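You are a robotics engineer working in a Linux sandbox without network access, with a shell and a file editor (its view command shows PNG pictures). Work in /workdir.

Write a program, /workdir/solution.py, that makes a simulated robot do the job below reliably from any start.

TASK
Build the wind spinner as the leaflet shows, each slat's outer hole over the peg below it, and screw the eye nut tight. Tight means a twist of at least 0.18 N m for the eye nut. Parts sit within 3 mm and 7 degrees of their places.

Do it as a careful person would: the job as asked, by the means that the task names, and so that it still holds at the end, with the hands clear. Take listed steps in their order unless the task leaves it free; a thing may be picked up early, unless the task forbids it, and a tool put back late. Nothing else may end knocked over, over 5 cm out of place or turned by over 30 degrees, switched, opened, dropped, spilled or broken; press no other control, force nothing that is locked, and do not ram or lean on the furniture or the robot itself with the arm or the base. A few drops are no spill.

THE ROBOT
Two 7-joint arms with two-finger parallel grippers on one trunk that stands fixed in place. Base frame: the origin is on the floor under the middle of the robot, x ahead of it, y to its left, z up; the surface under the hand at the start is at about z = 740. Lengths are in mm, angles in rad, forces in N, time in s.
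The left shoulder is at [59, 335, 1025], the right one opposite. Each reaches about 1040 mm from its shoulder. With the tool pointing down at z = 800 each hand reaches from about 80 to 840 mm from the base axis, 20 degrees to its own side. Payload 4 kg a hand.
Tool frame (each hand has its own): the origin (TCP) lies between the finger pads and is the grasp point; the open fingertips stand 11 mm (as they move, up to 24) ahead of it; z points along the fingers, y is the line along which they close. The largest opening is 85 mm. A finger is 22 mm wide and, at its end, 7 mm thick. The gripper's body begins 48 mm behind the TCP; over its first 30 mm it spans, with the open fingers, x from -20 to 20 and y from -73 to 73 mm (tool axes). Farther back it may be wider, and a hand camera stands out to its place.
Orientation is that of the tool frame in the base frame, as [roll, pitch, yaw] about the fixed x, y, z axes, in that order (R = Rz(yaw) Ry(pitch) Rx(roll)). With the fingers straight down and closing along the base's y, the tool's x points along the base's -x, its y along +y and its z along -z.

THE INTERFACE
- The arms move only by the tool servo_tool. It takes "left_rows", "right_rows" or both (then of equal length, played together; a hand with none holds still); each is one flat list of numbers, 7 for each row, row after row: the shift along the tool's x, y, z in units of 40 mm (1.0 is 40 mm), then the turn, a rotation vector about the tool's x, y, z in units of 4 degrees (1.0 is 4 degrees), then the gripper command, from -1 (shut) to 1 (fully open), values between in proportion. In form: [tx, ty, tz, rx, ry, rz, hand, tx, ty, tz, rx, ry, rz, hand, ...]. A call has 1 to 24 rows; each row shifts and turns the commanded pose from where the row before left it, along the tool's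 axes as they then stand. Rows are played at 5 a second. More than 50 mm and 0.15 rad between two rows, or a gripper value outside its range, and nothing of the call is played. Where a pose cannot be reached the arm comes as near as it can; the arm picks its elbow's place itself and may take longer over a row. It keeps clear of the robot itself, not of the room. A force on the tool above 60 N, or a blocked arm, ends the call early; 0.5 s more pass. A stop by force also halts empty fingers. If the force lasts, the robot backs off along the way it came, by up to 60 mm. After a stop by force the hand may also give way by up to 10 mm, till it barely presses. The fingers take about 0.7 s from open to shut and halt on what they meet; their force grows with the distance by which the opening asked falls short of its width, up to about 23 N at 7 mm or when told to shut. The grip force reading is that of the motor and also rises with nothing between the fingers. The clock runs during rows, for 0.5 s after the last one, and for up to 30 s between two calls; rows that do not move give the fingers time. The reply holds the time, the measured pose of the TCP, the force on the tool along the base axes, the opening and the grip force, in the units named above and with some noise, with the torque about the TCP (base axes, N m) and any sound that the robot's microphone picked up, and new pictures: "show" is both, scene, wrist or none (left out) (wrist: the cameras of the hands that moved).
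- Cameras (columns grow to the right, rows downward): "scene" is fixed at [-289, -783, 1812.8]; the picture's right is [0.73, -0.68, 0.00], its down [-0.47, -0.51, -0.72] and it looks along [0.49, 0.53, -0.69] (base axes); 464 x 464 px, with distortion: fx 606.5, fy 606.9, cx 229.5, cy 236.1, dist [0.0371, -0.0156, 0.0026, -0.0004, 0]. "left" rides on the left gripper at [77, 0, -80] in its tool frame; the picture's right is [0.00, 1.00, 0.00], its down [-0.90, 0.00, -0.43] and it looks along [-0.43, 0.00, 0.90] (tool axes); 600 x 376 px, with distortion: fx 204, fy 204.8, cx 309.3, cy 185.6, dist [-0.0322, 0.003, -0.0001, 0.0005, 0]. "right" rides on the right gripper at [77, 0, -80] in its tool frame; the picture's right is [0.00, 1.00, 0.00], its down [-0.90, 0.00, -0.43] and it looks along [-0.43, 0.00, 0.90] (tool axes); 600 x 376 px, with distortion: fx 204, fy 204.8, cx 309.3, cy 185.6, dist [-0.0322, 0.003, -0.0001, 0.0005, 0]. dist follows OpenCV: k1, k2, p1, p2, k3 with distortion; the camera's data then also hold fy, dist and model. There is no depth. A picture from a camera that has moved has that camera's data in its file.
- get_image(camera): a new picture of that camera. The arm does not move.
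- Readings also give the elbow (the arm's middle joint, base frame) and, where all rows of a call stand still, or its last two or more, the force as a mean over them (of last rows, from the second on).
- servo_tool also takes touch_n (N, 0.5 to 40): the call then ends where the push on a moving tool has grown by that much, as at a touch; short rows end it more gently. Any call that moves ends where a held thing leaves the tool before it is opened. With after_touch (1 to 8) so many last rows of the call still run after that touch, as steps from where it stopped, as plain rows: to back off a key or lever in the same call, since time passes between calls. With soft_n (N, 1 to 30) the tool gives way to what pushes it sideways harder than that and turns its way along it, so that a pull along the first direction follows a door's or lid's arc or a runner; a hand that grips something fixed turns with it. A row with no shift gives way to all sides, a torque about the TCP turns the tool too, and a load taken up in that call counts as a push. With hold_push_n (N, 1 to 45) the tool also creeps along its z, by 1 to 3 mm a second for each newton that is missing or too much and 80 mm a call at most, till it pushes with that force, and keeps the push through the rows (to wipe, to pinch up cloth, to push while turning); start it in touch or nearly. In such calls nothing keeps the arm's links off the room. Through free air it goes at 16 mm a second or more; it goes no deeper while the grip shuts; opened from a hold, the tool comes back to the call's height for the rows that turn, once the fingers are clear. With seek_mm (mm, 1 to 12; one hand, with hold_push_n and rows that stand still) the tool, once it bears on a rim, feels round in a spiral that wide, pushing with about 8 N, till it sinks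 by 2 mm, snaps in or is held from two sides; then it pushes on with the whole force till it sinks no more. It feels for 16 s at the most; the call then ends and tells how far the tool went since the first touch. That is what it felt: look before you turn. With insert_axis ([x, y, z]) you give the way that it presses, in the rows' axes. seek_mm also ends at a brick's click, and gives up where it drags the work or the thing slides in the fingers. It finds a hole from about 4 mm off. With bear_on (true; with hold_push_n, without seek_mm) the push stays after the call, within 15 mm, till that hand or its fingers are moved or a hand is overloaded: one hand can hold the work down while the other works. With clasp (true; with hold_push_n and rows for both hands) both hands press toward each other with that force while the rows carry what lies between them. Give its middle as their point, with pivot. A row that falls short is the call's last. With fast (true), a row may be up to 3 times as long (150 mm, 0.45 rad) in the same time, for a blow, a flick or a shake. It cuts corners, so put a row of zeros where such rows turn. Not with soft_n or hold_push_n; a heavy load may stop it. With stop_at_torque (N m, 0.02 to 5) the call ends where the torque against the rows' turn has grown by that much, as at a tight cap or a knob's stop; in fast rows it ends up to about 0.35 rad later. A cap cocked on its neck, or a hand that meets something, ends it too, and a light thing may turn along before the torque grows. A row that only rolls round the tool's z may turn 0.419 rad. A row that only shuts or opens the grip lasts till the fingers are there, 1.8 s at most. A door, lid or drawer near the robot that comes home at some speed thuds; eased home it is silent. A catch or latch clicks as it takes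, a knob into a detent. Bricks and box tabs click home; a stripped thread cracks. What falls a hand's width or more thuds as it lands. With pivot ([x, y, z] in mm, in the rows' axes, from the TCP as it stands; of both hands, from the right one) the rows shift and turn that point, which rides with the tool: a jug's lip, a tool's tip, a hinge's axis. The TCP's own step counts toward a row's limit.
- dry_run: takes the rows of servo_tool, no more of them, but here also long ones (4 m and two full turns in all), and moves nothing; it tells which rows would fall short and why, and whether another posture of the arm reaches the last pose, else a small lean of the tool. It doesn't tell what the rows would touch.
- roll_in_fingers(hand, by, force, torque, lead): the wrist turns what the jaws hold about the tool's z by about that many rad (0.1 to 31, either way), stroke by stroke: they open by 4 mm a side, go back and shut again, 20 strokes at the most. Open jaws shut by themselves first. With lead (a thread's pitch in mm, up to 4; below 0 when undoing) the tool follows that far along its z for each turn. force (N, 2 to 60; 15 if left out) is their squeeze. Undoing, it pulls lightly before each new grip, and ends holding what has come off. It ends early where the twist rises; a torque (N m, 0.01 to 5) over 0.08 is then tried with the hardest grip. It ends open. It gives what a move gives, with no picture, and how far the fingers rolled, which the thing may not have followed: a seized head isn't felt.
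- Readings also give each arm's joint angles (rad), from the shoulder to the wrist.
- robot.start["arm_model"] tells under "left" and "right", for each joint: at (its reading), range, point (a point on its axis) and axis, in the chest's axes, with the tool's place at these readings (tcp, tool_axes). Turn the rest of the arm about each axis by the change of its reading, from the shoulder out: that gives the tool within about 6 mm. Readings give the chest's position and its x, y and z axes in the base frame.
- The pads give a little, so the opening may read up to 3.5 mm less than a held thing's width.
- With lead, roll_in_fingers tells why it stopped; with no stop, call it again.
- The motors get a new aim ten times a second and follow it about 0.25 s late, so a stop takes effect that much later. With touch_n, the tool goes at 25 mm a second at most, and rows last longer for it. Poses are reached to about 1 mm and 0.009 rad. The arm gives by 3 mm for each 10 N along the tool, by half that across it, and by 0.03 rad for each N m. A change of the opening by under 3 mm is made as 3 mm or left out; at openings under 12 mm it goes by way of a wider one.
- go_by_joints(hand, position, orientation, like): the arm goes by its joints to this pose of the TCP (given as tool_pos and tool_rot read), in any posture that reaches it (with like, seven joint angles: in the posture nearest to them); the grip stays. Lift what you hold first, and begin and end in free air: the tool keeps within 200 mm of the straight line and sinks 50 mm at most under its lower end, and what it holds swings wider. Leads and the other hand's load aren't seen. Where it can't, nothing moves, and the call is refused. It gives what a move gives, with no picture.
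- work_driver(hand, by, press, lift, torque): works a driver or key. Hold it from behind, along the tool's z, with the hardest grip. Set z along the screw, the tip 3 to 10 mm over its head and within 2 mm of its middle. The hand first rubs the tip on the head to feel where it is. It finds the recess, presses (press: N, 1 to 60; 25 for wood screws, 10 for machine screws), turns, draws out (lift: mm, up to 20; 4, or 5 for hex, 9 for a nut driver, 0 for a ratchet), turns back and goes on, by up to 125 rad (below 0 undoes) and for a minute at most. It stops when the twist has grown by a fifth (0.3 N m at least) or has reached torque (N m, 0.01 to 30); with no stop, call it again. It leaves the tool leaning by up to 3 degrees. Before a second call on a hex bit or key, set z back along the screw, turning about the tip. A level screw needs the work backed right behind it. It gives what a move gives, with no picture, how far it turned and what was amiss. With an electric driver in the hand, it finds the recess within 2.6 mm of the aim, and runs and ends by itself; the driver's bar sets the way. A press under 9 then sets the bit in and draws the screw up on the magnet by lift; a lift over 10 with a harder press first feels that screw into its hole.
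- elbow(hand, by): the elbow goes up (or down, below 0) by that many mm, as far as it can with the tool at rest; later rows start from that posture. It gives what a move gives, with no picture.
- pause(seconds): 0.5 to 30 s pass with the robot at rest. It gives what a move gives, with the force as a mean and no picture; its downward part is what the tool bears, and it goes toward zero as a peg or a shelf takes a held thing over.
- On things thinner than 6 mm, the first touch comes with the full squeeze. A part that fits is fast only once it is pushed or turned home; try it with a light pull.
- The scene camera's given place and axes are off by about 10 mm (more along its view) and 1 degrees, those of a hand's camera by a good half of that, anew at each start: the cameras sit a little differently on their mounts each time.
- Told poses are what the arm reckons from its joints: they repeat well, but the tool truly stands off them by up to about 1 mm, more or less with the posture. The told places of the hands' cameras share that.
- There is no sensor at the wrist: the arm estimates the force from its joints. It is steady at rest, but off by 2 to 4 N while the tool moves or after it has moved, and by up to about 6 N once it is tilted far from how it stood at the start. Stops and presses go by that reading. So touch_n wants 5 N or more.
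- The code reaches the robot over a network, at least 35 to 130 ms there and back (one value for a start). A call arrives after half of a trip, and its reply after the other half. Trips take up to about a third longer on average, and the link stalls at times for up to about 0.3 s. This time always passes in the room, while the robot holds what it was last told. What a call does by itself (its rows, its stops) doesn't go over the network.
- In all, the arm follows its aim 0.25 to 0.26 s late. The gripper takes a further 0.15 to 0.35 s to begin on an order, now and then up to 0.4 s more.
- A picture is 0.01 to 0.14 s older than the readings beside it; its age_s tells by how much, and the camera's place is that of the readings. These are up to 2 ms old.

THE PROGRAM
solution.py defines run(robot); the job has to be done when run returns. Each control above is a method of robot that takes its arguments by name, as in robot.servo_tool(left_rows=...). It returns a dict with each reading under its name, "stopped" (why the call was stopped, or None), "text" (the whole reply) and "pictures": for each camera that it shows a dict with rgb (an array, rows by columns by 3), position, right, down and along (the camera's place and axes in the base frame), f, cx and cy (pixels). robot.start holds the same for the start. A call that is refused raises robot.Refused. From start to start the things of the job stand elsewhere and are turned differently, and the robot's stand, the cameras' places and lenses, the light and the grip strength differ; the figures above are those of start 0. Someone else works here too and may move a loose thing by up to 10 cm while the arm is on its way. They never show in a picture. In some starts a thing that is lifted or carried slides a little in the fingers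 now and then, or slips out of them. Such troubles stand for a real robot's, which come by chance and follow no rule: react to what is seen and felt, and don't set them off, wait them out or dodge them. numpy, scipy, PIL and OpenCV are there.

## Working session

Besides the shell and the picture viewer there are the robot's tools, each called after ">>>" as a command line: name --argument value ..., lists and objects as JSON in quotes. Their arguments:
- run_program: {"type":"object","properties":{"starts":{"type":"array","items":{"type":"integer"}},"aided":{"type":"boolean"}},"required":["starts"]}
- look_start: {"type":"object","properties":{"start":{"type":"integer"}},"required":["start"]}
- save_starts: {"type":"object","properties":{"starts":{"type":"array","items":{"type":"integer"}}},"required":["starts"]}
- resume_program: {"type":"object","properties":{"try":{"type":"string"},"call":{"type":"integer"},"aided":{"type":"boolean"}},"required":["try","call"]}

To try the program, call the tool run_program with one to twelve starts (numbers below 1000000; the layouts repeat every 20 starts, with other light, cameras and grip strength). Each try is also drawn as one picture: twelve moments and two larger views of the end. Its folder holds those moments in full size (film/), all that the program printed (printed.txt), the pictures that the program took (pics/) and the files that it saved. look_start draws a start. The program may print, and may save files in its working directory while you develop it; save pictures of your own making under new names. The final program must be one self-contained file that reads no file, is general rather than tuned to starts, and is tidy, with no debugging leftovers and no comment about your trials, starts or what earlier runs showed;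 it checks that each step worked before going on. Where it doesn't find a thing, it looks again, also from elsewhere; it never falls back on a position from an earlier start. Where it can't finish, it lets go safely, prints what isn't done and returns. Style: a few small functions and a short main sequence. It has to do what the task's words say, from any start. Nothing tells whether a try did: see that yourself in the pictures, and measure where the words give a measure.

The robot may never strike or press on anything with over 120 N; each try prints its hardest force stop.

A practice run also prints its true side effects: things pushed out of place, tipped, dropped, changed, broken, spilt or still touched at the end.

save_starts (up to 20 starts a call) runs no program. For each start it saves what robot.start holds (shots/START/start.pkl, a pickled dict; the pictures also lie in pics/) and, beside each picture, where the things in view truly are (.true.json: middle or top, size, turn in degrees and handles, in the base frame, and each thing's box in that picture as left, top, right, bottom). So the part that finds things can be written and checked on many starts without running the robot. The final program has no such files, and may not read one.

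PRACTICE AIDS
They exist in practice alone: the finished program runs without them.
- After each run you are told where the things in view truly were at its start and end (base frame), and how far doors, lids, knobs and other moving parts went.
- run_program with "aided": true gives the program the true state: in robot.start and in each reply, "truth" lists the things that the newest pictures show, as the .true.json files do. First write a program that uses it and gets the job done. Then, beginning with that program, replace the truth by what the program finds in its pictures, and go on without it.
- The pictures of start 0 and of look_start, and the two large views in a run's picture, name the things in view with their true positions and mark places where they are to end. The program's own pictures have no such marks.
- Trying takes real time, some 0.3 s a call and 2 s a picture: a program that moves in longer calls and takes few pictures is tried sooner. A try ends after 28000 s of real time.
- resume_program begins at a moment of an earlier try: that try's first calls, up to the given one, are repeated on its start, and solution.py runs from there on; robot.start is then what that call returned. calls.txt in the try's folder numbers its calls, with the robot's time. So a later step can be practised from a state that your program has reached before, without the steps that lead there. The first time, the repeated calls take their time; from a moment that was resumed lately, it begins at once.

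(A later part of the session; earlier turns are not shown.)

```bash
cd /workdir; ls -la . src runs; cat runs/008_start0/printed.txt | cut -c1-260 | head -150
```

```text
.:
total 104
drwxr-xr-x  8 agent agent  4096 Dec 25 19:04 .
drwxr-xr-x 22 root  root   4096 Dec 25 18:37 ..
-rw-r--r--  1 agent agent  1830 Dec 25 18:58 col.py
-rw-r--r--  1 agent agent  1557 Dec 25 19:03 dev.py
-rw-r--r--  1 agent agent  1734 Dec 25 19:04 exp_common.py
-rw-r--r--  1 agent agent  3257 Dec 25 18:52 geo.py
-rw-r--r--  1 agent agent  3022 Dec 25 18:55 geo2.py
-rw-r--r--  1 agent agent   554 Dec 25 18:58 hd.py
-rw-r--r--  1 agent agent  2181 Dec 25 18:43 lib0.py
-rw-r--r--  1 agent agent   399 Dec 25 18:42 mont.py
drwxr-xr-x  2 agent agent  4096 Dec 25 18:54 my
drwxr-xr-x  2 agent agent  4096 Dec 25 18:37 pics
drwxr-xr-x  9 agent agent  4096 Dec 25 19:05 runs
drwxr-xr-x 22 agent agent  4096 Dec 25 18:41 shots
-rw-r--r--  1 agent agent 25330 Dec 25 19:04 solution.py
drwxr-xr-x  2 agent agent  4096 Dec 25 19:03 src
drwxr-xr-x  3 agent agent  4096 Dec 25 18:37 start0
-rw-r--r--  1 agent agent   530 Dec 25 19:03 t1.py
-rw-r--r--  1 agent agent   834 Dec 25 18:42 tab.py
-rw-r--r--  1 agent agent  2744 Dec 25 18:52 vis0.py

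runs:
total 36
drwxr-xr-x 9 agent agent 4096 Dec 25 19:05 .
drwxr-xr-x 8 agent agent 4096 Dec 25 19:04 ..
drwxr-xr-x 3 agent agent 4096 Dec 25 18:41 002_start1
drwxr-xr-x 4 agent agent 4096 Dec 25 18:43 003_start0
drwxr-xr-x 4 agent agent 4096 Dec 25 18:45 004_start0
drwxr-xr-x 4 agent agent 4096 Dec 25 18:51 005_start0
drwxr-xr-x 4 agent agent 4096 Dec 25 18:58 006_start0
drwxr-xr-x 4 agent agent 4096 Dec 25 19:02 007_start0
drwxr-xr-x 4 agent agent 4096 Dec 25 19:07 008_start0

src:
total 36
drwxr-xr-x 2 agent agent 4096 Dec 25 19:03 .
drwxr-xr-x 8 agent agent 4096 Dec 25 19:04 ..
-rw-r--r-- 1 agent agent 3972 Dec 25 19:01 a_geom.py
-rw-r--r-- 1 agent agent 6422 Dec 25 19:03 b_parts.py
-rw-r--r-- 1 agent agent 8336 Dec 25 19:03 c_vision.py
-rw-r--r-- 1 agent agent 3037 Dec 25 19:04 d_hand.py
[ 386.24 -319.42  754.35   -0.     -0.     89.89] 1.0
down       t=10.8 err [ 0.59  0.39 -0.08  0.18 -0.09 -0.07] z 782.4 F [-4.4  0.2  1.9] M [-0.06 -0.88  0.32] op 42.5 0.1 
shut       t=13.4 err [ 0.59  0.29  0.22  0.18 -0.09 -0.07] z 782.7 F [-4.4  0.2  1.9] M [-0.08 -0.85  0.33] op 27.9 22.9 
   inhand change [-1.56 -0.42 -0.55 -0.05  0.2  -0.15] agree 0.95
   inhand change [-0.13 -0.06  0.16  0.24 -0.25  0.03] agree 0.95
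lift       t=15.7 err [ 0.19  0.39  0.22  0.18 -0.09 -0.07] z 822.7 F [-2.6  1.6 -2.2] M [-0.46 -0.56  0.15] op 27.9 22.3 
   inhand change [-2.4  -0.06 -0.48 -0.03  0.83 -0.04] agree 0.93
foot [387.1 -33.9 754.5] -93.66705285640724 0.9375
--- try 0 0
above      t=24.6 err [ 0.37 -0.67 -0.55 -0.02 -0.   -0.13] z 965.8 F [0.3 0.2 0.8] M [-0.14  0.18 -0.06] op 27.9 23.0 
in         t=27.0 err [0. 0. 0. 0. 0. 0.] z 960.7 F [-0.5  1.4  1.5] M [-0.15 -0.03 -0.08] op 27.9 22.4 stopped in row 8 (right hand): the force on the tool changed by as much as was asked; the commanded pose now lies on the row's line, as far along as the too
   inhand change [-0.19 -0.28  0.25 -0.05 -0.09 -0.12] agree 0.96
   inhand change [-0.7   0.1  -0.52 -0.06  0.18  0.03] agree 0.96
   foot [386.83 -34.12 754.45] -93.70497850658656
--- try 1 0
above      t=31.9 err [ 0.1  -1.5  -0.59  0.06  0.05  0.2 ] z 966.1 F [-2.2  1.   0.9] M [-0.25 -0.37 -0.2 ] op 27.9 22.7 
in         t=34.2 err [0. 0. 0. 0. 0. 0.] z 961.5 F [-2.5  1.2  1.9] M [-0.33 -0.36 -0.17] op 27.9 22.7 stopped in row 8 (right hand): the force on the tool changed by as much as was asked; the commanded pose now lies on the row's line, as far along as the too
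   inhand change [0.07 0.02 0.25 0.05 0.15 0.01] agree 0.98
   inhand change [ 0.19  0.12 -0.5  -0.09 -0.08  0.05] agree 0.98
   foot [386.96 -33.79 754.36] -92.91551144611347
--- try -1 0
above      t=39.2 err [-0.19 -0.31 -0.37 -0.62 -0.04  0.1 ] z 966.6 F [-3.   1.1  1. ] M [-0.28 -0.47 -0.13] op 27.9 22.7 
in         t=41.3 err [ 0.11  0.69  1.53 -0.22 -0.12  0.03] z 960.5 F [-2.6  4.2  4.2] M [-0.36 -0.59 -0.16] op 27.9 22.9 
   inhand change [ 0.28 -0.03  0.43  0.06 -0.05  0.14] agree 0.96
   inhand change [-0.83  0.13 -0.44 -0.02  0.19 -0.16] agree 0.96
   foot [387.24 -33.83 754.32] -93.84118253960668
--- try 0 1.5
above      t=46.2 err [-1.1  -0.33  0.33 -0.56 -0.3  -0.04] z 967.4 F [-1.4  0.7  1.4] M [-0.16 -0.19 -0.1 ] op 27.9 23.1 
in         t=48.9 err [0. 0. 0. 0. 0. 0.] z 962.1 F [-2.8  1.   1.9] M [-0.24 -0.38 -0.16] op 27.9 22.9 stopped in row 8 (right hand): the force on the tool changed by as much as was asked; the commanded pose now lies on the row's line, as far along as the too
   inhand change [ 0.53 -0.17  0.06  0.1   0.01 -0.2 ] agree 0.98
   inhand change [-0.32 -0.03 -0.04  0.   -0.05  0.21] agree 0.98
   foot [386.97 -34.05 754.31] -92.99829454282029
--- try 2 0
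above      t=53.8 err [-0.77 -0.85 -0.23 -0.28  0.35 -0.04] z 966.8 F [-2.7  1.5 -0.8] M [-0.36 -0.39 -0.14] op 27.9 22.8 
in         t=56.0 err [0. 0. 0. 0. 0. 0.] z 961.8 F [-2.4  1.4  1. ] M [-0.47 -0.33 -0.16] op 27.9 22.8 stopped in row 8 (right hand): the force on the tool changed by as much as was asked; the commanded pose now lies on the row's line, as far along as the too
   inhand change [ 0.44 -0.09  0.51  0.02 -0.1   0.09] agree 0.98
   inhand change [-0.21  0.27 -0.41 -0.18  0.15 -0.  ] agree 0.96
   foot [387.2  -34.1  754.24] -93.95731025143442
--- try -2 0
above      t=60.9 err [-0.17  0.29 -0.45 -0.49 -0.02  0.13] z 966.5 F [-3.3  2.6  2.8] M [-0.52 -0.46 -0.25] op 27.9 22.9 
in         t=63.0 err [ 0.03  0.69  0.75 -0.49 -0.02  0.13] z 959.7 F [-2.6  2.6  1.9] M [-0.36 -0.42 -0.21] op 27.9 22.8 
   inhand change [ 0.27  0.16  0.17  0.12 -0.05 -0.26] agree 0.95
   inhand change [-0.13  0.12  0.14  0.05  0.07  0.09] agree 0.95
   foot [387.53 -34.11 754.17] -93.25949639623863
--- try 0 -2.5
above      t=68.0 err [-0.19  0.63  0.45 -0.24 -0.04 -0.17] z 967.1 F [-3.3  2.3  1.3] M [-0.48 -0.45 -0.06] op 27.9 22.9 
in         t=70.2 err [0. 0. 0. 0. 0. 0.] z 962.0 F [-2.8  0.4  2.6] M [-0.28 -0.41 -0.05] op 27.9 22.5 stopped in row 8 (right hand): the force on the tool changed by as much as was asked; the commanded pose now lies on the row's line, as far along as the too
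   inhand change [ 0.15 -0.52  0.06  0.19 -0.1   0.14] agree 0.98
   inhand change [ 0.3   0.27 -0.4  -0.25  0.02 -0.03] agree 0.96
   foot [387.16 -34.25 754.14] -93.07704446724813
--- try 3 0
above      t=75.1 err [-0.33 -0.69 -0.74 -0.03 -0.09  0.18] z 966.2 F [-0.3  1.9 -0.8] M [-0.2  -0.11 -0.04] op 27.9 22.8 
in         t=77.4 err [0. 0. 0. 0. 0. 0.] z 961.9 F [-0.7  1.3  0.6] M [-0.16 -0.22 -0.09] op 27.9 22.9 stopped in row 8 (right hand): the force on the tool changed by as much as was asked; the commanded pose now lies on the row's line, as far along as the too
   inhand change [-0.56 -0.12  0.33 -0.05  0.04  0.11] agree 0.98
   inhand change [ 0.52  0.23  0.14 -0.07 -0.17 -0.11] agree 0.93
   foot [387.25 -34.07 754.11] -92.68552787927227
in         t=84.8 err [0. 0. 0. 0. 0. 0.] z 961.2 F [-2.2  1.7  1.5] M [-0.38 -0.23 -0.2 ] op 27.9 22.7 stopped in row 8 (right hand): the force on the tool changed by as much as was asked; the commanded pose now lies on the row's line, as far along as the too
slide      t=86.8 err [-0.18  0.64 -0.19 -0.04  0.03  0.02] z 929.6 F [-3.2  4.9  2.9] M [-0.53 -0.48 -0.11] op 27.9 22.8 
   inhand change [0.16 0.09 1.33 0.21 1.63 0.28] agree 0.89
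slide      t=89.9 err [-0.05  0.85  0.04 -0.02 -0.07 -0.29] z 889.6 F [-1.9  2.5  1.2] M [-0.52 -0.25 -0.19] op 27.9 22.8 
   inhand change [-0.24 -0.31  0.02  0.36  0.3  -0.36] agree 0.85
slide      t=92.9 err [ 0.22  0.86  0.26 -0.    0.06 -0.04] z 850.0 F [-2.4  3.6  2.5] M [-0.22 -0.1  -0.08] op 27.9 22.5 
   inhand change [ 0.14  0.    0.25  0.27 -0.26  0.08] agree 0.85
slide      t=95.7 err [-0.06  0.66  0.08 -0.1  -0.21  0.1 ] z 819.4 F [-3.2  0.6  2.1] M [-0.08 -0.41 -0.13] op 27.9 22.9 
   inhand change [ 1.33 -0.06 -0.03 -0.01 -0.27  0.14] agree 0.89
seat       t=98.8 err [0. 0. 0. 0. 0. 0.] z 810.8 F [-1.9  3.  -2.3] M [-0.25 -0.21  0.01] op 27.9 22.8 stopped in row 8 (right hand): the force on the tool changed by as much as was asked; the commanded pose now lies on the row's line, as far along as the too
   inhand change [-0.14  0.28 -0.05 -0.35 -0.11 -0.14] agree 0.91
[387.21 -29.89 777.97   0.09   0.32 -93.34] -93.33377766845932
```

```bash
cd /workdir; cat src/a_geom.py src/b_parts.py
```

```text
"""Builds the wind spinner: ten slats and a bead threaded on the rod, then the eye nut screwed tight.

Lengths are in mm, angles in degrees, poses are 4 x 4 matrices in the base frame.
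"""
import itertools

import cv2
import numpy as np
from scipy.spatial.transform import Rotation

inv, norm = np.linalg.inv, np.linalg.norm


# ---------------------------------------------------------------- geometry

def pose(place=(0, 0, 0), axes=np.eye(3)):
    T = np.eye(4)
    T[:3, :3], T[:3, 3] = axes, place
    return T


def shift(x=0, y=0, z=0):
    return pose((x, y, z))


def turn(axes, *angles):
    """Turns about the moving axes, one after the other."""
    angles = angles if len(angles) > 1 else angles[0]
    return pose(axes=Rotation.from_euler(axes.upper(), angles, degrees=True).as_matrix())


def apply(T, points):
    return np.asarray(points, float) @ T[:3, :3].T + T[:3, 3]


def unit(v):
    return v / (norm(v, axis=-1, keepdims=True) + 1e-12)


def wrap(angle):
    return (angle + 180) % 360 - 180


def heading(v):
    return np.degrees(np.arctan2(v[1], v[0]))


def tilt(T):
    return np.degrees(np.arccos(np.clip(T[2, 2], -1, 1)))


def level(T):
    """The same place and heading, standing upright."""
    return pose(T[:3, 3]) @ turn('z', heading(T[:, 0]))


def offset(A, B):
    """Shift and rotation vector (rad) that take pose A to pose B, along the base axes."""
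    return np.r_[B[:3, 3] - A[:3, 3], Rotation.from_matrix(B[:3, :3] @ A[:3, :3].T).as_rotvec()]


def moved(T, step):
    return pose(T[:3, 3] + step[:3], Rotation.from_rotvec(step[3:]).as_matrix() @ T[:3, :3])


def tool(yaw=0, lean=0):
    """Fingers down. At yaw 0 the hand's camera looks toward +x; lean swings the fingertips that way."""
    return turn('zy', yaw, 180 - lean)


def box(low, high, T=np.eye(4)):
    """A solid box as (pose of its middle, half sizes)."""
    low, high = np.array(low, float), np.array(high, float)
    return T @ pose((low + high) / 2), (high - low) / 2


def box_points(boxes, spacing):
    """Points all over the faces of the boxes."""
    found = []
    for T, half in boxes:
        lines = [np.linspace(-h, h, int(np.ceil(2 * h / spacing)) + 1) for h in half]
        grid = np.stack(np.meshgrid(*lines), -1).reshape(-1, 3)
        found.append(apply(T, grid[(abs(grid) >= half - 1e-6).any(1)]))
    return np.vstack(found)


def clearance(points, boxes):
    """The least distance from the points to the boxes, below zero inside one."""
    least = 1e3
    for T, half in boxes:
        out = abs((points - T[:3, 3]) @ T[:3, :3]) - half
        least = min(least, (norm(np.maximum(out, 0), axis=1) + np.minimum(out.max(1), 0)).min())
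    return least


def hidden(points, eye, boxes):
    """Which of the points lie behind one of the boxes as seen from the eye."""
    blocked = np.zeros(len(points), bool)
    for T, half in boxes:
        start, ray = (eye - T[:3, 3]) @ T[:3, :3], (points - eye) @ T[:3, :3] + 1e-9
        a, b = (-half - start) / ray, (half - start) / ray
        enter, leave = np.minimum(a, b).max(1), np.maximum(a, b).min(1)
        blocked |= (enter < leave) & (enter < 0.985) & (leave > 0)
    return blocked


def tip_reach(opening):
    """How far the fingertips stand ahead of the TCP."""
    return np.sqrt(57.15 ** 2 - (opening / 2 - 5) ** 2) - 32.1


def finger_boxes(opening):
    tip, w = tip_reach(opening), opening / 2
    steps = [(11, w, w + 7.5, tip - 15, tip), (11, w, w + 12, tip - 38, tip - 15),
             (19, w - 4, w + 27, tip - 55, tip - 38), (20, 12, max(62, w + 31), -90, tip - 55)]
    return [box((-x, min(s * a, s * b), z0), (x, max(s * a, s * b), z1))
            for x, a, b, z0, z1 in steps for s in (1, -1)]


HAND_BODY = [box((-20, -40, -90), (20, 40, -48)), box((-40, -40, -140), (40, 40, -85)),
             box((-46, -46, -330), (46, 46, -140)), box((-53, -15, -115), (-30, 15, -82)),
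             box((62, -15, -116), (98, 15, -81)), box((30, -47, -166), (84, 47, -138))]


# ---------------------------------------------------------------- the parts' shapes

ORDER = ['blue', 'green', 'yellow', 'orange', 'red', 'red', 'orange', 'yellow', 'green', 'blue', 'bead']
LENGTH = {'blue': 80, 'green': 105, 'yellow': 130, 'orange': 155, 'red': 180}
WIDTH, THICK = 28, 13               # of every slat
ARM, PEG_TURN, PEG_HIGH = 24, 200, 8    # outer hole and peg lie this far from the rod, and this far apart
FOOT_HIGH, ROD_HIGH, BEAD_HIGH = 18, 179, 18
RING_HIGH, RING_RADIUS, RING_TUBE = 27.5, 13.3, 3.2
TABLE_Z = 740

# hue, its tolerance and the least saturation, with the grey board taken as neutral
COLOURS = {'red': (2, 9, 0.42), 'orange': (21, 8, 0.57), 'yellow': (48, 9, 0.48), 'green': (132, 35, 0.25),
           'blue': (218, 18, 0.33), 'nut': (42, 10, 0.40), 'bead': (32, 9, 0.22), 'foot': (32, 14, 0.2)}


def edge_line(a, b, out, outline, spacing=4):
    """Samples of an edge, one per row: place, direction, outward side, whether it is outline."""
    a, b = np.array(a, float), np.array(b, float)
    count = int(np.clip(norm(b - a) / spacing, 3, 30))
    places = a + np.linspace(0, 1, count + 2)[1:-1, None] * (b - a)
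    return np.c_[places, np.tile([*unit(b - a), *out, outline], (count, 1))]


def edge_arc(middle, radius, count, outline=False, start=0.0, span=2 * np.pi):
    a = start + (np.arange(count) + 0.5) / count * span
    out = np.c_[np.cos(a), np.sin(a), 0 * a]
    return np.c_[middle + radius * out, -np.sin(a), np.cos(a), 0 * a, out, np.full(count, outline)]


def box_edges(eye, low, high):
    """The edges that show. The far edge of a side seen at a grazing angle counts as outline only."""
    bounds, found = np.array([low, high], float), []
    for i, j, si, sj in itertools.product(range(3), range(3), (0, 1), (0, 1)):
        if i < j:
            ends = bounds.copy()
            ends[:, i], ends[:, j] = bounds[si, i], bounds[sj, j]
            out = np.zeros(3)
            out[i], out[j] = 2 * si - 1, 2 * sj - 1
            facing = (out * unit(eye - ends.mean(0)))[[i, j]]
            if facing.max() > 0:
                outline = facing.min() <= 0
                edge = edge_line(*ends, out, outline)
                narrow = facing[np.argmin((bounds[1] - bounds[0])[[j, i]])]
                found.append(np.c_[edge, np.full(len(edge), not (0 < narrow < 0.3 and outline))])
    return np.vstack(found)


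def cylinder_edges(eye, radius, low, high, count):
    near = np.arctan2(eye[1], eye[0])
    half = np.arccos(min(radius / norm(eye[:2]), 1))
    found = []
    for a in (near - half, near + half):
        out = np.array([np.cos(a), np.sin(a), 0])
        found.append(edge_line(radius * out + [0, 0, low], radius * out + [0, 0, high], out, True, 2.5))
    for z, face_shows, way in ((low, eye[2] < low, -1), (high, eye[2] > high, 1)):
        found.append(edge_arc([0, 0, z], radius, count, not face_shows, near - half, 2 * half))
        if face_shows:
            found.append(edge_arc([0, 0, z], radius, count, True, near + half, 2 * np.pi - 2 * half))
        else:
            found[-1][:, 6:9] = [0, 0, way]
    return np.vstack(found)


def sharp(*edges):
    """Marks edge samples as fit for exact measuring."""
    edges = np.vstack(edges)
    return np.c_[edges, np.ones(len(edges))]


class Part:
    """A thing of known shape. The origin is the middle of its underside."""
    shiny = False       # only its outline is of use
    low = high = None

    def __init__(self, name, T):
        self.name, self.T = name, T

    def boxes(self, T=None):
        return [box(self.low, self.high, self.T if T is None else T)]

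    def edges(self, eye):
        return box_edges(eye, self.low, self.high)


class Plate(Part):
    def __init__(self, name, T, low, high):
        super().__init__(name, T)
        self.low, self.high = low, high


class Slat(Part):
    """Its x points from the middle hole to the outer hole."""
    peg = apply(turn('z', PEG_TURN), [ARM, 0, THICK])

    def __init__(self, name, T):
        super().__init__(name, T)
        self.length = LENGTH[name]
        self.low, self.high = (-self.length / 2, -WIDTH / 2, 0), (self.length / 2, WIDTH / 2, THICK)

    def edges(self, eye):
        z = THICK - 0.5 if eye[2] > THICK / 2 else 0.5
        holes = [edge_arc([x, 0, z], 3.35, 10) for x in (0, ARM)]
        edges = box_edges(eye, self.low, self.high)
        return np.vstack([edges, sharp(*holes)]) if abs(unit(eye)[2]) > 0.25 else edges


class Foot(Part):
    """The rod's foot. Its x points to the peg."""
    low, high = (-40, -40, 0), (40, 40, FOOT_HIGH)

    def edges(self, eye):
        return sharp(cylinder_edges(eye, 40, 0, FOOT_HIGH, 24), edge_arc([ARM, 0, FOOT_HIGH + PEG_HIGH], 2.7, 10))


class Bead(Part):
    low, high = (-15, -15, 0), (15, 15, BEAD_HIGH)

    def edges(self, eye):
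        side = cylinder_edges(eye, 14.9, 4, 14, 14)
        top = edge_arc([0, 0, BEAD_HIGH], 11, 28, True)
        rim = side[(side[:, 9] > 0) & ((side[:, 2] < 13.9) | (abs(unit(eye)[2]) > 0.75))]
        far = top[(top[:, :2] @ unit(eye[:2]) < -5) & (abs(unit(eye)[2]) < 0.65)]
        return sharp(rim, far, edge_arc([0, 0, BEAD_HIGH - 1 if eye[2] > 9 else 1], 3.3, 12))


class Nut(Part):
    """Its z is the thread's axis, toward the ring; the ring lies in the x-z plane."""
    shiny = True

    def boxes(self, T=None):
        T = self.T if T is None else T
        return [box((-11, -11, 0), (11, 11, 13), T), box((-16, -3, 13), (16, 3, 44), T)]

    def edges(self, eye):
        a = np.linspace(-0.8, np.pi + 0.8, 22)
        middle = np.c_[RING_RADIUS * np.cos(a), 0 * a, RING_HIGH + RING_RADIUS * np.sin(a)]
        along = np.c_[-np.sin(a), 0 * a, np.cos(a)]
        out = unit(np.cross(along, eye - middle))
        ring = [np.c_[middle + s * RING_TUBE * out, along, s * out, np.ones(len(a))] for s in (1, -1)]
        edges = np.vstack([cylinder_edges(eye, 11.8, 0, 13, 12), *ring])
        edges = edges[edges[:, 9] > 0]
        # keep the samples past which the line of sight misses all the rest of the nut
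        beside = edges[:, :3] + edges[:, 6:9]
        sight = beside[:, None] + np.arange(-30, 31, 2.0)[:, None] * unit(beside - eye)[:, None]
        x, y, z = np.moveaxis(sight, 2, 0)
        body = (np.hypot(x, y) < 11.5) & (z > 0) & (z < 13)
        tube = np.hypot(np.hypot(x, z - RING_HIGH) - RING_RADIUS, y) < RING_TUBE
        return sharp(edges[~(body | tube).any(1)])
```

```bash
cd /workdir; cat src/c_vision.py src/d_hand.py
```

```text
# ---------------------------------------------------------------- pictures and model fitting

class View:
    """A picture of a hand's camera."""

    def __init__(self, picture, hand):
        self.hand, self.tool = hand, hand.pose
        self.cover = [(self.tool @ T, half + 1) for T, half in finger_boxes(float(hand.read('opening')))]
        axes = Rotation.from_matrix(np.c_[picture['right'], picture['down'], picture['along']])
        self.told = pose(picture['position'], axes.as_matrix())
        self.lens = np.array([[picture['f'], 0, picture['cx']], [0, picture['fy'], picture['cy']], [0, 0, 1]])
        self.dist = np.array(picture['dist'], float)
        self.raw = picture['rgb'].astype(np.float32)
        self.balance()

    def balance(self):
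        """Scales the colours so that the grey board comes out neutral."""
        colours, grey = self.raw[::3, ::3].reshape(-1, 3) + 1, self.hand.grey
        for within in (0.2, 0.12, 0.08):
            ratio = np.log(colours / grey)
            near = (np.ptp(ratio, axis=1) < within) & (abs(ratio.mean(1)) < 0.45)
            grey = np.median(colours[near], 0) if near.sum() > 500 else grey
        self.grey = grey
        self.rgb = self.raw / np.float32(grey)
        self.hsv = cv2.cvtColor(cv2.GaussianBlur(self.rgb, (0, 0), 0.6), cv2.COLOR_RGB2HSV)
        self.masks = {}

    @property
    def camera(self):
        return self.told @ self.hand.mount

    @property
    def eye(self):
        return self.camera[:3, 3]

    def mask(self, name):
        """How much each pixel looks like the named part, 0 to 1."""
        if name not in self.masks:
            hue, within, least = COLOURS[name]
            h, s, v = cv2.split(self.hsv)
            self.masks[name] = (np.clip((within - abs(wrap(h - hue))) / 5 + 0.5, 0, 1)
                                * np.clip((s - least) / 0.16 + 0.5, 0, 1) * np.clip(v / 0.1 - 1, 0, 1))
        return self.masks[name]

    def pixels(self, points):
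        local = apply(inv(self.camera), points)
        flat = np.clip(local[..., :2] / np.maximum(local[..., 2:], 1), -2, 2)
        x, y = flat[..., 0], flat[..., 1]
        (k1, k2, p1, p2, k3), r = self.dist, x * x + y * y
        bulge = 1 + r * (k1 + r * (k2 + r * k3))
        bent = np.stack([x * bulge + 2 * p1 * x * y + p2 * (r + 2 * x * x),
                         y * bulge + 2 * p2 * x * y + p1 * (r + 2 * y * y)], -1)
        return bent * self.lens[[0, 1], [0, 1]] + self.lens[:2, 2]

    def on_plane(self, pixels, z):
        flat = cv2.undistortPoints(np.array(pixels, float).reshape(-1, 1, 2), self.lens, self.dist)[:, 0]
        rays = np.c_[flat, np.ones(len(flat))] @ self.camera[:3, :3].T
        return self.eye + rays * ((z - self.eye[2]) / np.minimum(rays[:, 2:], -1e-3))

    def shows(self, points, covers=()):
        at = self.pixels(points)
        inside = ((at > 4) & (at < np.array(self.raw.shape[1::-1]) - 5)).all(1)
        return inside & ~hidden(points, self.eye, [*self.cover, *covers])

    def sample(self, image, points):
        return read_pixels(image, self.pixels(points))


def read_pixels(image, at):
    grid = np.float32(at if at.ndim == 3 else at[None])
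    values = cv2.remap(image, grid, None, cv2.INTER_CUBIC, borderMode=cv2.BORDER_REPLICATE)
    return values if at.ndim == 3 else values[0]


def find_edges(image, at, across, reach):
    """Distance in pixels along 'across' to the nearest strong edge, NaN where there is none.

    In a mask the edge must lead from inside to outside; in a colour picture any change counts.
    """
    steps = np.arange(-reach - 1.5, reach + 1.6, 0.5)
    line = at[:, None] + steps[:, None] * across[:, None]
    profile = sum(read_pixels(image, line + a * across[:, None, ::-1] * [1, -1]) for a in (-0.8, 0, 0.8)) / 3
    change = profile[:, :-3] - profile[:, 3:]
    change, least = (norm(change, axis=2), 0.09) if image.ndim == 3 else (change, 0.12)
    steps = (steps[4:-1] + steps[1:-4]) / 2
    before, here, after = change[:, :-2], change[:, 1:-1], change[:, 2:]
    peaks = here * (here >= after) * (here > before) * (here > least)
    best = np.arange(len(at)), np.argmax(peaks * np.exp(-0.5 * (steps / reach) ** 2), 1)
    bend = np.minimum(before[best] - 2 * here[best] + after[best], -1e-6)
    return np.where(peaks[best] > 0, steps[best[1]] + 0.25 * (before[best] - after[best]) / bend, np.nan)


def measure(part, view, reach, covers=()):
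    """Edge samples of the part in the view: their places, pixels per mm of shift, and misses in pixels.

    A wide search follows the outline of the part's colour, a narrow one all of its edges.
    """
    edges = part.edges(apply(inv(part.T), view.eye))
    by_colour = part.shiny or (reach > 3 and part.name in (*LENGTH, 'bead'))
    edges = edges[edges[:, 9 if by_colour else 10] > 0]
    points = apply(part.T, edges[:, :3])
    shown = view.shows(points, covers)
    if shown.sum() < 10 or norm(points[0] - view.eye) > 620:
        return np.zeros((0, 3)), np.zeros((0, 3)), np.zeros(0)
    edges, points = edges[shown], points[shown]
    at = view.pixels(points)
    slope = np.stack([view.pixels(points + 0.1 * e) - at for e in np.eye(3)], -1) * 10
    along, out = (np.einsum('nij,nj->ni', slope, edges[:, k:k + 3] @ part.T[:3, :3].T) for k in (3, 6))
    across = unit(along[:, ::-1] * [1, -1])
    across *= np.where((across * out).sum(1) < 0, -1, 1)[:, None]
    miss = find_edges(view.mask(part.name) if by_colour else view.rgb, at, across, reach)
    return points, np.einsum('ni,nij->nj', across, slope), miss


FREE, FLAT = (20, 20, 20, 20, 20, 20), (20, 20, 0.5, 0.02, 0.02, 20)
COARSE, FINE = (12, 9, 6, 4, 4), (3, 2.5, 2, 1.5, 1.5)


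def fit(parts, views, reaches, slack=FREE, axes=np.eye(3), covers=(), calibrate=False):
    """Moves the parts (and the cameras on their mounts) till the edges in the views agree with them.

    slack says how far (mm, degrees) a part may stray from its present pose along and about the axes.
    """
    hands = list({view.hand.name: view.hand for view in views}.values()) if calibrate else []
    things, frame = len(parts) + len(hands), np.kron(np.eye(2), axes)
    stiff = [frame @ np.diag((np.array(s) * np.repeat([1, np.pi / 180], 3)) ** -2.0) @ frame.T
             for s in [slack] * len(parts) + [(6, 6, 6, 0.8, 0.8, 0.8)] * len(hands)]
    prior = np.einsum('ab,aij->aibj', np.eye(things), stiff).reshape(6 * things, -1)
    homes = [part.T for part in parts]
    for reach in reaches:
        slopes, misses = [np.zeros((0, 6 * things))], [np.zeros(0)]
        for (k, part), view in itertools.product(enumerate(parts), views):
            points, slope, miss = measure(part, view, reach, covers)
            rows = np.zeros((len(points), things, 6))
            rows[:, k] = np.c_[slope, np.cross(points - part.T[:3, 3], slope)]
            if calibrate:
                own = np.kron(np.eye(2), view.told[:3, :3])
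                rows[:, len(parts) + hands.index(view.hand)] = -np.c_[slope, np.cross(points - view.eye, slope)] @ own
            slopes.append(rows[np.isfinite(miss)].reshape(-1, 6 * things))
            misses.append(miss[np.isfinite(miss)])
        strayed = np.concatenate([offset(home, part.T) for home, part in zip(homes, parts)]
                                 + [offset(np.eye(4), hand.mount) for hand in hands])
        step = robust_step(np.vstack(slopes), np.concatenate(misses), prior, strayed, reach).reshape(-1, 6)
        for part, change in zip(parts, step):
            part.T = moved(part.T, change)
        for hand, change in zip(hands, step[len(parts):]):
            hand.mount = moved(hand.mount, change)


def robust_step(slopes, misses, prior, strayed, reach):
    """A least squares step that pays little heed to stray edges."""
    step = np.zeros(len(prior))
    for spread in reach * np.array([0.8, 0.5, 0.3, 0.25]):
        weighted = slopes.T / (1 + ((misses - slopes @ step) / spread) ** 2) / (0.5 * reach) ** 2
        step = np.linalg.solve(weighted @ slopes + prior, weighted @ misses - prior @ strayed)
    return step


def agreement(part, views, covers=()):
    """The share of the part's edges that the views show just where its pose puts them."""
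    miss = np.concatenate([measure(part, view, 2, covers)[2] for view in views])
    return float((abs(miss) < 0.8).mean()) if len(miss) else 0.0


# ---------------------------------------------------------------- hands

class Halt(Exception):
    """The job cannot go on safely."""


class Hand:
    """One arm with its gripper and camera."""

    def __init__(self, robot, name):
        self.robot, self.name = robot, name
        self.side = 1 if name == 'left' else -1
        self.shoulder = np.array([59, 335 * self.side, 1025])
        self.reading = robot.start
        self.aim = self.pose            # the commanded pose, from which the next rows count
        self.gap = 85                   # the commanded opening
        self.mount = np.eye(4)          # where the camera truly sits, seen from where it is told to sit
        self.grey = np.array([95., 95, 95])     # how the board looks to the camera
        self.load = None                # the part in the fingers
        self.grasp = None               # its pose in the tool frame

    def read(self, what):
        return np.array(self.reading[f'{self.name}_{what}'])

    @property
    def pose(self):
        return pose(self.read('tool_pos'), Rotation.from_euler('xyz', self.read('tool_rot')).as_matrix())

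    def rows(self, path, stride=45, swing=8):
        """Rows that lead from the commanded pose through the poses of the path."""
        rows, last = [], self.aim
        for goal in path:
            step = offset(last, goal)
            count = int(np.ceil(max(norm(step[:3]) / stride, np.degrees(norm(step[3:])) / swing, 1e-3)))
            for _ in range(count):
                local = step.reshape(2, 3) @ last[:3, :3] / count
                rows.append([*local[0] / 40, *np.degrees(local[1]) / 4, self.gap / 42.5 - 1])
                last = moved(last, step / count)
        return rows

    def play(self, rows, show='none', **options):
        for first in range(0, len(rows), 24):
            flat = [float(x) for row in rows[first:first + 24] for x in row]
            self.reading = self.robot.servo_tool(**{f'{self.name}_rows': flat}, **options,
                                                 show=show if first + 24 >= len(rows) else 'none')
            if self.reading['stopped']:
                return False
        return True

    def go(self, *path, stride=45, swing=8, **options):
        """Moves along straight lines. Tells whether the hand arrived."""
        ran = self.play(self.rows(path, stride, swing), **options)
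        miss = offset(self.pose, path[-1])
        arrived = ran and norm(miss[:3]) < 4 and norm(miss[3:]) < 0.03
        self.aim = path[-1] if arrived else self.pose
        return arrived

    def set_gap(self, gap):
        self.gap = gap
        self.go(self.aim)
        return float(self.read('opening'))

    def look(self):
        self.go(self.aim, show='wrist')
        return View(self.reading['pictures'][self.name], self)

    def can_follow(self, path):
        rows = self.rows(path, 400, 60)
        text = self.robot.dry_run(**{f'{self.name}_rows': [float(x) for row in rows for x in row]})['text']
        return 'short' not in text
```

```bash
cd /workdir; cat dev.py exp_common.py; sed -n '/^def run/,$p' solution.py; cat t1.py
```

```text
import pickle,json,glob,sys,time
exec(''.join(open(f).read() for f in sorted(glob.glob('/workdir/src/[a-y]_*.py'))))
np.set_printoptions(suppress=True,linewidth=200,precision=2)
class FakeHand:
    def __init__(s,name): s.name=name; s.mount=np.eye(4); s.grey=np.array([95.,95,95]); s.side=1 if name=='left' else -1; s.shoulder=np.array([59,335*s.side,1025])
    def read(s,w): return s.opening
def mkviews(ds,hands=None):
    hands=hands or {n:FakeHand(n) for n in ('left','right')}
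    out=[]
    for d in ds:
        h=hands[d['hand']]; h.pose=d['tool']; h.opening=d['opening']; out.append(View(d,h))
    return hands,out
def truth(s):
    th={}
    for c in ['scene','left','right']:
        for t in json.load(open(f'/workdir/shots/{s%20}/pics/000_{c}.true.json'))['things']: th.setdefault((t['name'],tuple(t['centre'])),t)
    return list(th.values())
def draw(v,parts,S=2,crop=None,covers=()):
    im=cv2.resize((255*np.clip(v.rgb/2.6,0,1)**0.8).astype(np.uint8)[:,:,::-1],None,fx=S,fy=S,interpolation=cv2.INTER_CUBIC)
    for part in parts:
        P,sl,miss=measure(part,v,2,covers)
        if len(P)==0: continue
        for p,m in zip(v.pixels(P),miss):
            cv2.circle(im,(int((p[0]+.5)*S*16-8),int((p[1]+.5)*S*16-8)),14,(255,255,255) if abs(m)<0.8 else (255,0,255),-1,cv2.LINE_AA,4)
    if crop is not None: im=im[crop[1]*S:crop[3]*S,crop[0]*S:crop[2]*S]
    return im
def desc(p): return f"{p.name:7s} {p.T[:3,3]} head {heading(p.T[:,0]):7.1f} tilt {tilt(p.T):6.1f}"
def mdesc(h): return offset(np.eye(4),h.mount)*[1,1,1,57.3,57.3,57.3]

import pickle
np.set_printoptions(suppress=True,linewidth=200,precision=2)
LOG=[]
_look=Hand.look
def look(s):
    v=_look(s); d=dict(s.reading['pictures'][s.name]); d.update(hand=s.name,tool=s.pose,opening=float(s.read('opening')),mount=s.mount); LOG.append(d)
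    pickle.dump(LOG,open('log.pkl','wb')); return v
Hand.look=look
def six(T,U=np.eye(4)): return offset(U,T)*[1,1,1,57.3,57.3,57.3]
def state(h,tag): print(f"{tag:10s} t={h.reading['time']} err",six(h.pose,h.aim),'z',h.pose[2,3],'F',h.read('wrist_force'),'M',h.read('moment'),'op',h.read('opening'),h.read('grip_force'),h.reading['stopped'] or '')
def hands0(robot):
    H={n:Hand(robot,n) for n in ('left','right')}
    for n,c in (('left',[-6.61,-0.41,2.89,-0.11,0.18,0.05]),('right',[3.33,3.16,6.62,0.63,0.18,-0.87])):
        H[n].mount=moved(np.eye(4),np.array(c)/[1,1,1,57.3,57.3,57.3])
    return H['left'],H['right']
def slat_grasp(end,along=27,lean=20):
    return shift(end*along,0,1.5+11*np.sin(np.radians(lean)))@tool(90+90*end,lean)@shift(0,0,-tip_reach(28))
def up(T,z): return shift(0,0,z)@T
def travel(h,T,z=1000):
    a=h.aim.copy(); a[2,3]=max(a[2,3],z); b=T.copy(); b[2,3]=max(z,T[2,3])
    mid=moved(a,offset(a,b)/2)
    if h.can_follow([a,b,T]): return h.go(a,b,T)
    d=wrap(heading(b[:,1])-heading(a[:,1])); d-=360*np.sign(d)
    way=[]
    for f in (1/3,2/3):
        Q=turn('z',d*f)@a; Q[:3,3]=a[:3,3]+(b-a)[:3,3]*f; way.append(Q)
    print('long way',h.can_follow([a,*way,b,T]))
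    return h.go(a,*way,b,T)
def inhand(h,v,slack=(3,0.5,3,1,5,1)):
    p=h.load; p.T=v.tool@h.grasp; old=p.T
    fit([p],[v],FINE,slack,axes=p.T[:3,:3]); g=inv(v.tool)@p.T
    print('   inhand change',six(inv(old)@p.T),'agree',round(agreement(p,[v]),2)); h.grasp=g
def run(robot):
    L,h=hands0(robot)
    L.go(shift(380,520,1100)@tool(0))
    s=Slat('blue',shift(386,-319,754.6)@turn('z',90)); foot=Foot('foot',shift(387,-34,754.6)@turn('z',266))
    G=slat_grasp(1)
    h.set_gap(42)
    travel(h,up(s.T@G,50)); v=h.look(); fit([s],[v],(6,4)+FINE,FLAT); print(six(s.T),agreement(s,[v]))
    h.go(up(s.T@G,15)); h.go(s.T@G,touch_n=6); state(h,'down'); h.look()
    h.set_gap(0); state(h,'shut'); h.load=s; h.grasp=inv(h.pose)@s.T
    inhand(h,h.look())
    h.go(up(h.aim,40)); inhand(h,h.look()); state(h,'lift')
    P=foot.T@shift(0,0,FOOT_HIGH)
    tip=754.6+179
    def at(z,dx=0,dy=0): 
        Q=P@shift(dx,dy,0); Q[2,3]=z; return Q@inv(h.grasp)
    travel(h,at(tip+25,-50,-60)); v=h.look(); inhand(h,v)
    fit([foot],[v],(5,4)+FINE,FLAT,covers=s.boxes()); print('foot',foot.T[:3,3],heading(foot.T[:,0]),agreement(foot,[v],s.boxes()))
    P=level(foot.T)@shift(0,0,FOOT_HIGH)
    for dx,dy in ((0,0),(1,0),(-1,0),(0,1.5),(2,0),(-2,0),(0,-2.5),(3,0)):
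        print('--- try',dx,dy)
        h.go(at(tip+15,dx,dy),at(tip+3,dx,dy)); state(h,'above')
        h.go(at(tip-5,dx,dy),stride=1,touch_n=5); state(h,'in')
        g=h.grasp; inhand(h,h.look())
        h.go(up(h.aim,15),stride=5); 
        h.go(at(tip+25,-50,-60)); v=h.look(); inhand(h,v)
        fit([foot],[v],(5,4)+FINE,FLAT,covers=s.boxes()); print('   foot',foot.T[:3,3],heading(foot.T[:,0]))
        P=level(foot.T)@shift(0,0,FOOT_HIGH)
    h.go(at(tip+15),at(tip+3)); h.go(at(tip-5),stride=1,touch_n=5); state(h,'in')
    for z in (900,860,820,790):
        h.go(at(z),touch_n=6,stride=5); state(h,'slide'); inhand(h,h.look())
    h.go(at(P[2,3]),touch_n=6,stride=2); state(h,'seat'); inhand(h,h.look())
    h.set_gap(42); h.go(up(h.aim,40)); v=h.look(); fit([s],[v],FINE,(3,3,3,1,1,3)); print(six(s.T),heading(s.T[:,0]))
from dev import *
hands,V=mkviews(pickle.load(open('runs/007_start0/survey.pkl','rb')))
print([v.grey for v in V])
parts=[Slat(t['name'].split()[0],shift(t['centre'][0]+3,t['centre'][1]-3,755)@turn('z',t['yaw']+180)) for t in truth(0) if 'slat' in t['name']]
t=time.time()
fit(parts,V,COARSE+FINE,calibrate=True)
print(time.time()-t)
for h in hands.values(): print(mdesc(h))
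for p in parts: print(desc(p),agreement(p,V))
cv2.imwrite('my/z.png',np.vstack([np.hstack([draw(V[i*3+j],parts,1) for j in range(3)]) for i in range(3)]))
```

```bash
cd /workdir; ls runs/008_start0 runs/008_start0/film runs/008_start0/pics | head -120; tail -20 runs/008_start0/calls.txt | cut -c1-250
```

```text
runs/008_start0:
calls.txt
film
film.png
log.pkl
pics
printed.txt
solution.py

runs/008_start0/film:
00_0s.png
01_8s.png
02_21s.png
03_27s.png
04_41s.png
05_49s.png
06_63s.png
07_70s.png
08_82s.png
09_88s.png
10_99s.png
11_102s.png

runs/008_start0/pics:
000_left.json
000_left.png
000_right.json
000_right.png
000_scene.json
000_scene.png
006_right.json
006_right.png
009_right.json
009_right.png
012_right.json
012_right.png
014_right.json
014_right.png
019_right.json
019_right.png
023_right.json
023_right.png
026_right.json
026_right.png
030_right.json
030_right.png
033_right.json
033_right.png
037_right.json
037_right.png
040_right.json
040_right.png
044_right.json
044_right.png
047_right.json
047_right.png
051_right.json
051_right.png
054_right.json
054_right.png
058_right.json
058_right.png
061_right.json
061_right.png
065_right.json
065_right.png
068_right.json
068_right.png
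072_right.json
072_right.png
075_right.json
075_right.png
080_right.json
080_right.png
083_right.json
083_right.png
086_right.json
086_right.png
088_right.json
088_right.png
091_right.json
091_right.png
094_right.json
094_right.png
60 77.4 s servo_tool
61 78.2 s servo_tool
62 79.4 s servo_tool
63 80.5 s servo_tool
64 81.2 s servo_tool
65 82.5 s servo_tool
66 84.8 s servo_tool
67 86.8 s servo_tool
68 87.5 s servo_tool
69 89.9 s servo_tool
70 90.7 s servo_tool
71 92.9 s servo_tool
72 93.7 s servo_tool
73 95.7 s servo_tool
74 96.5 s servo_tool
75 98.8 s servo_tool
76 99.5 s servo_tool
77 100.7 s servo_tool
78 101.5 s servo_tool
79 102.2 s servo_tool
```

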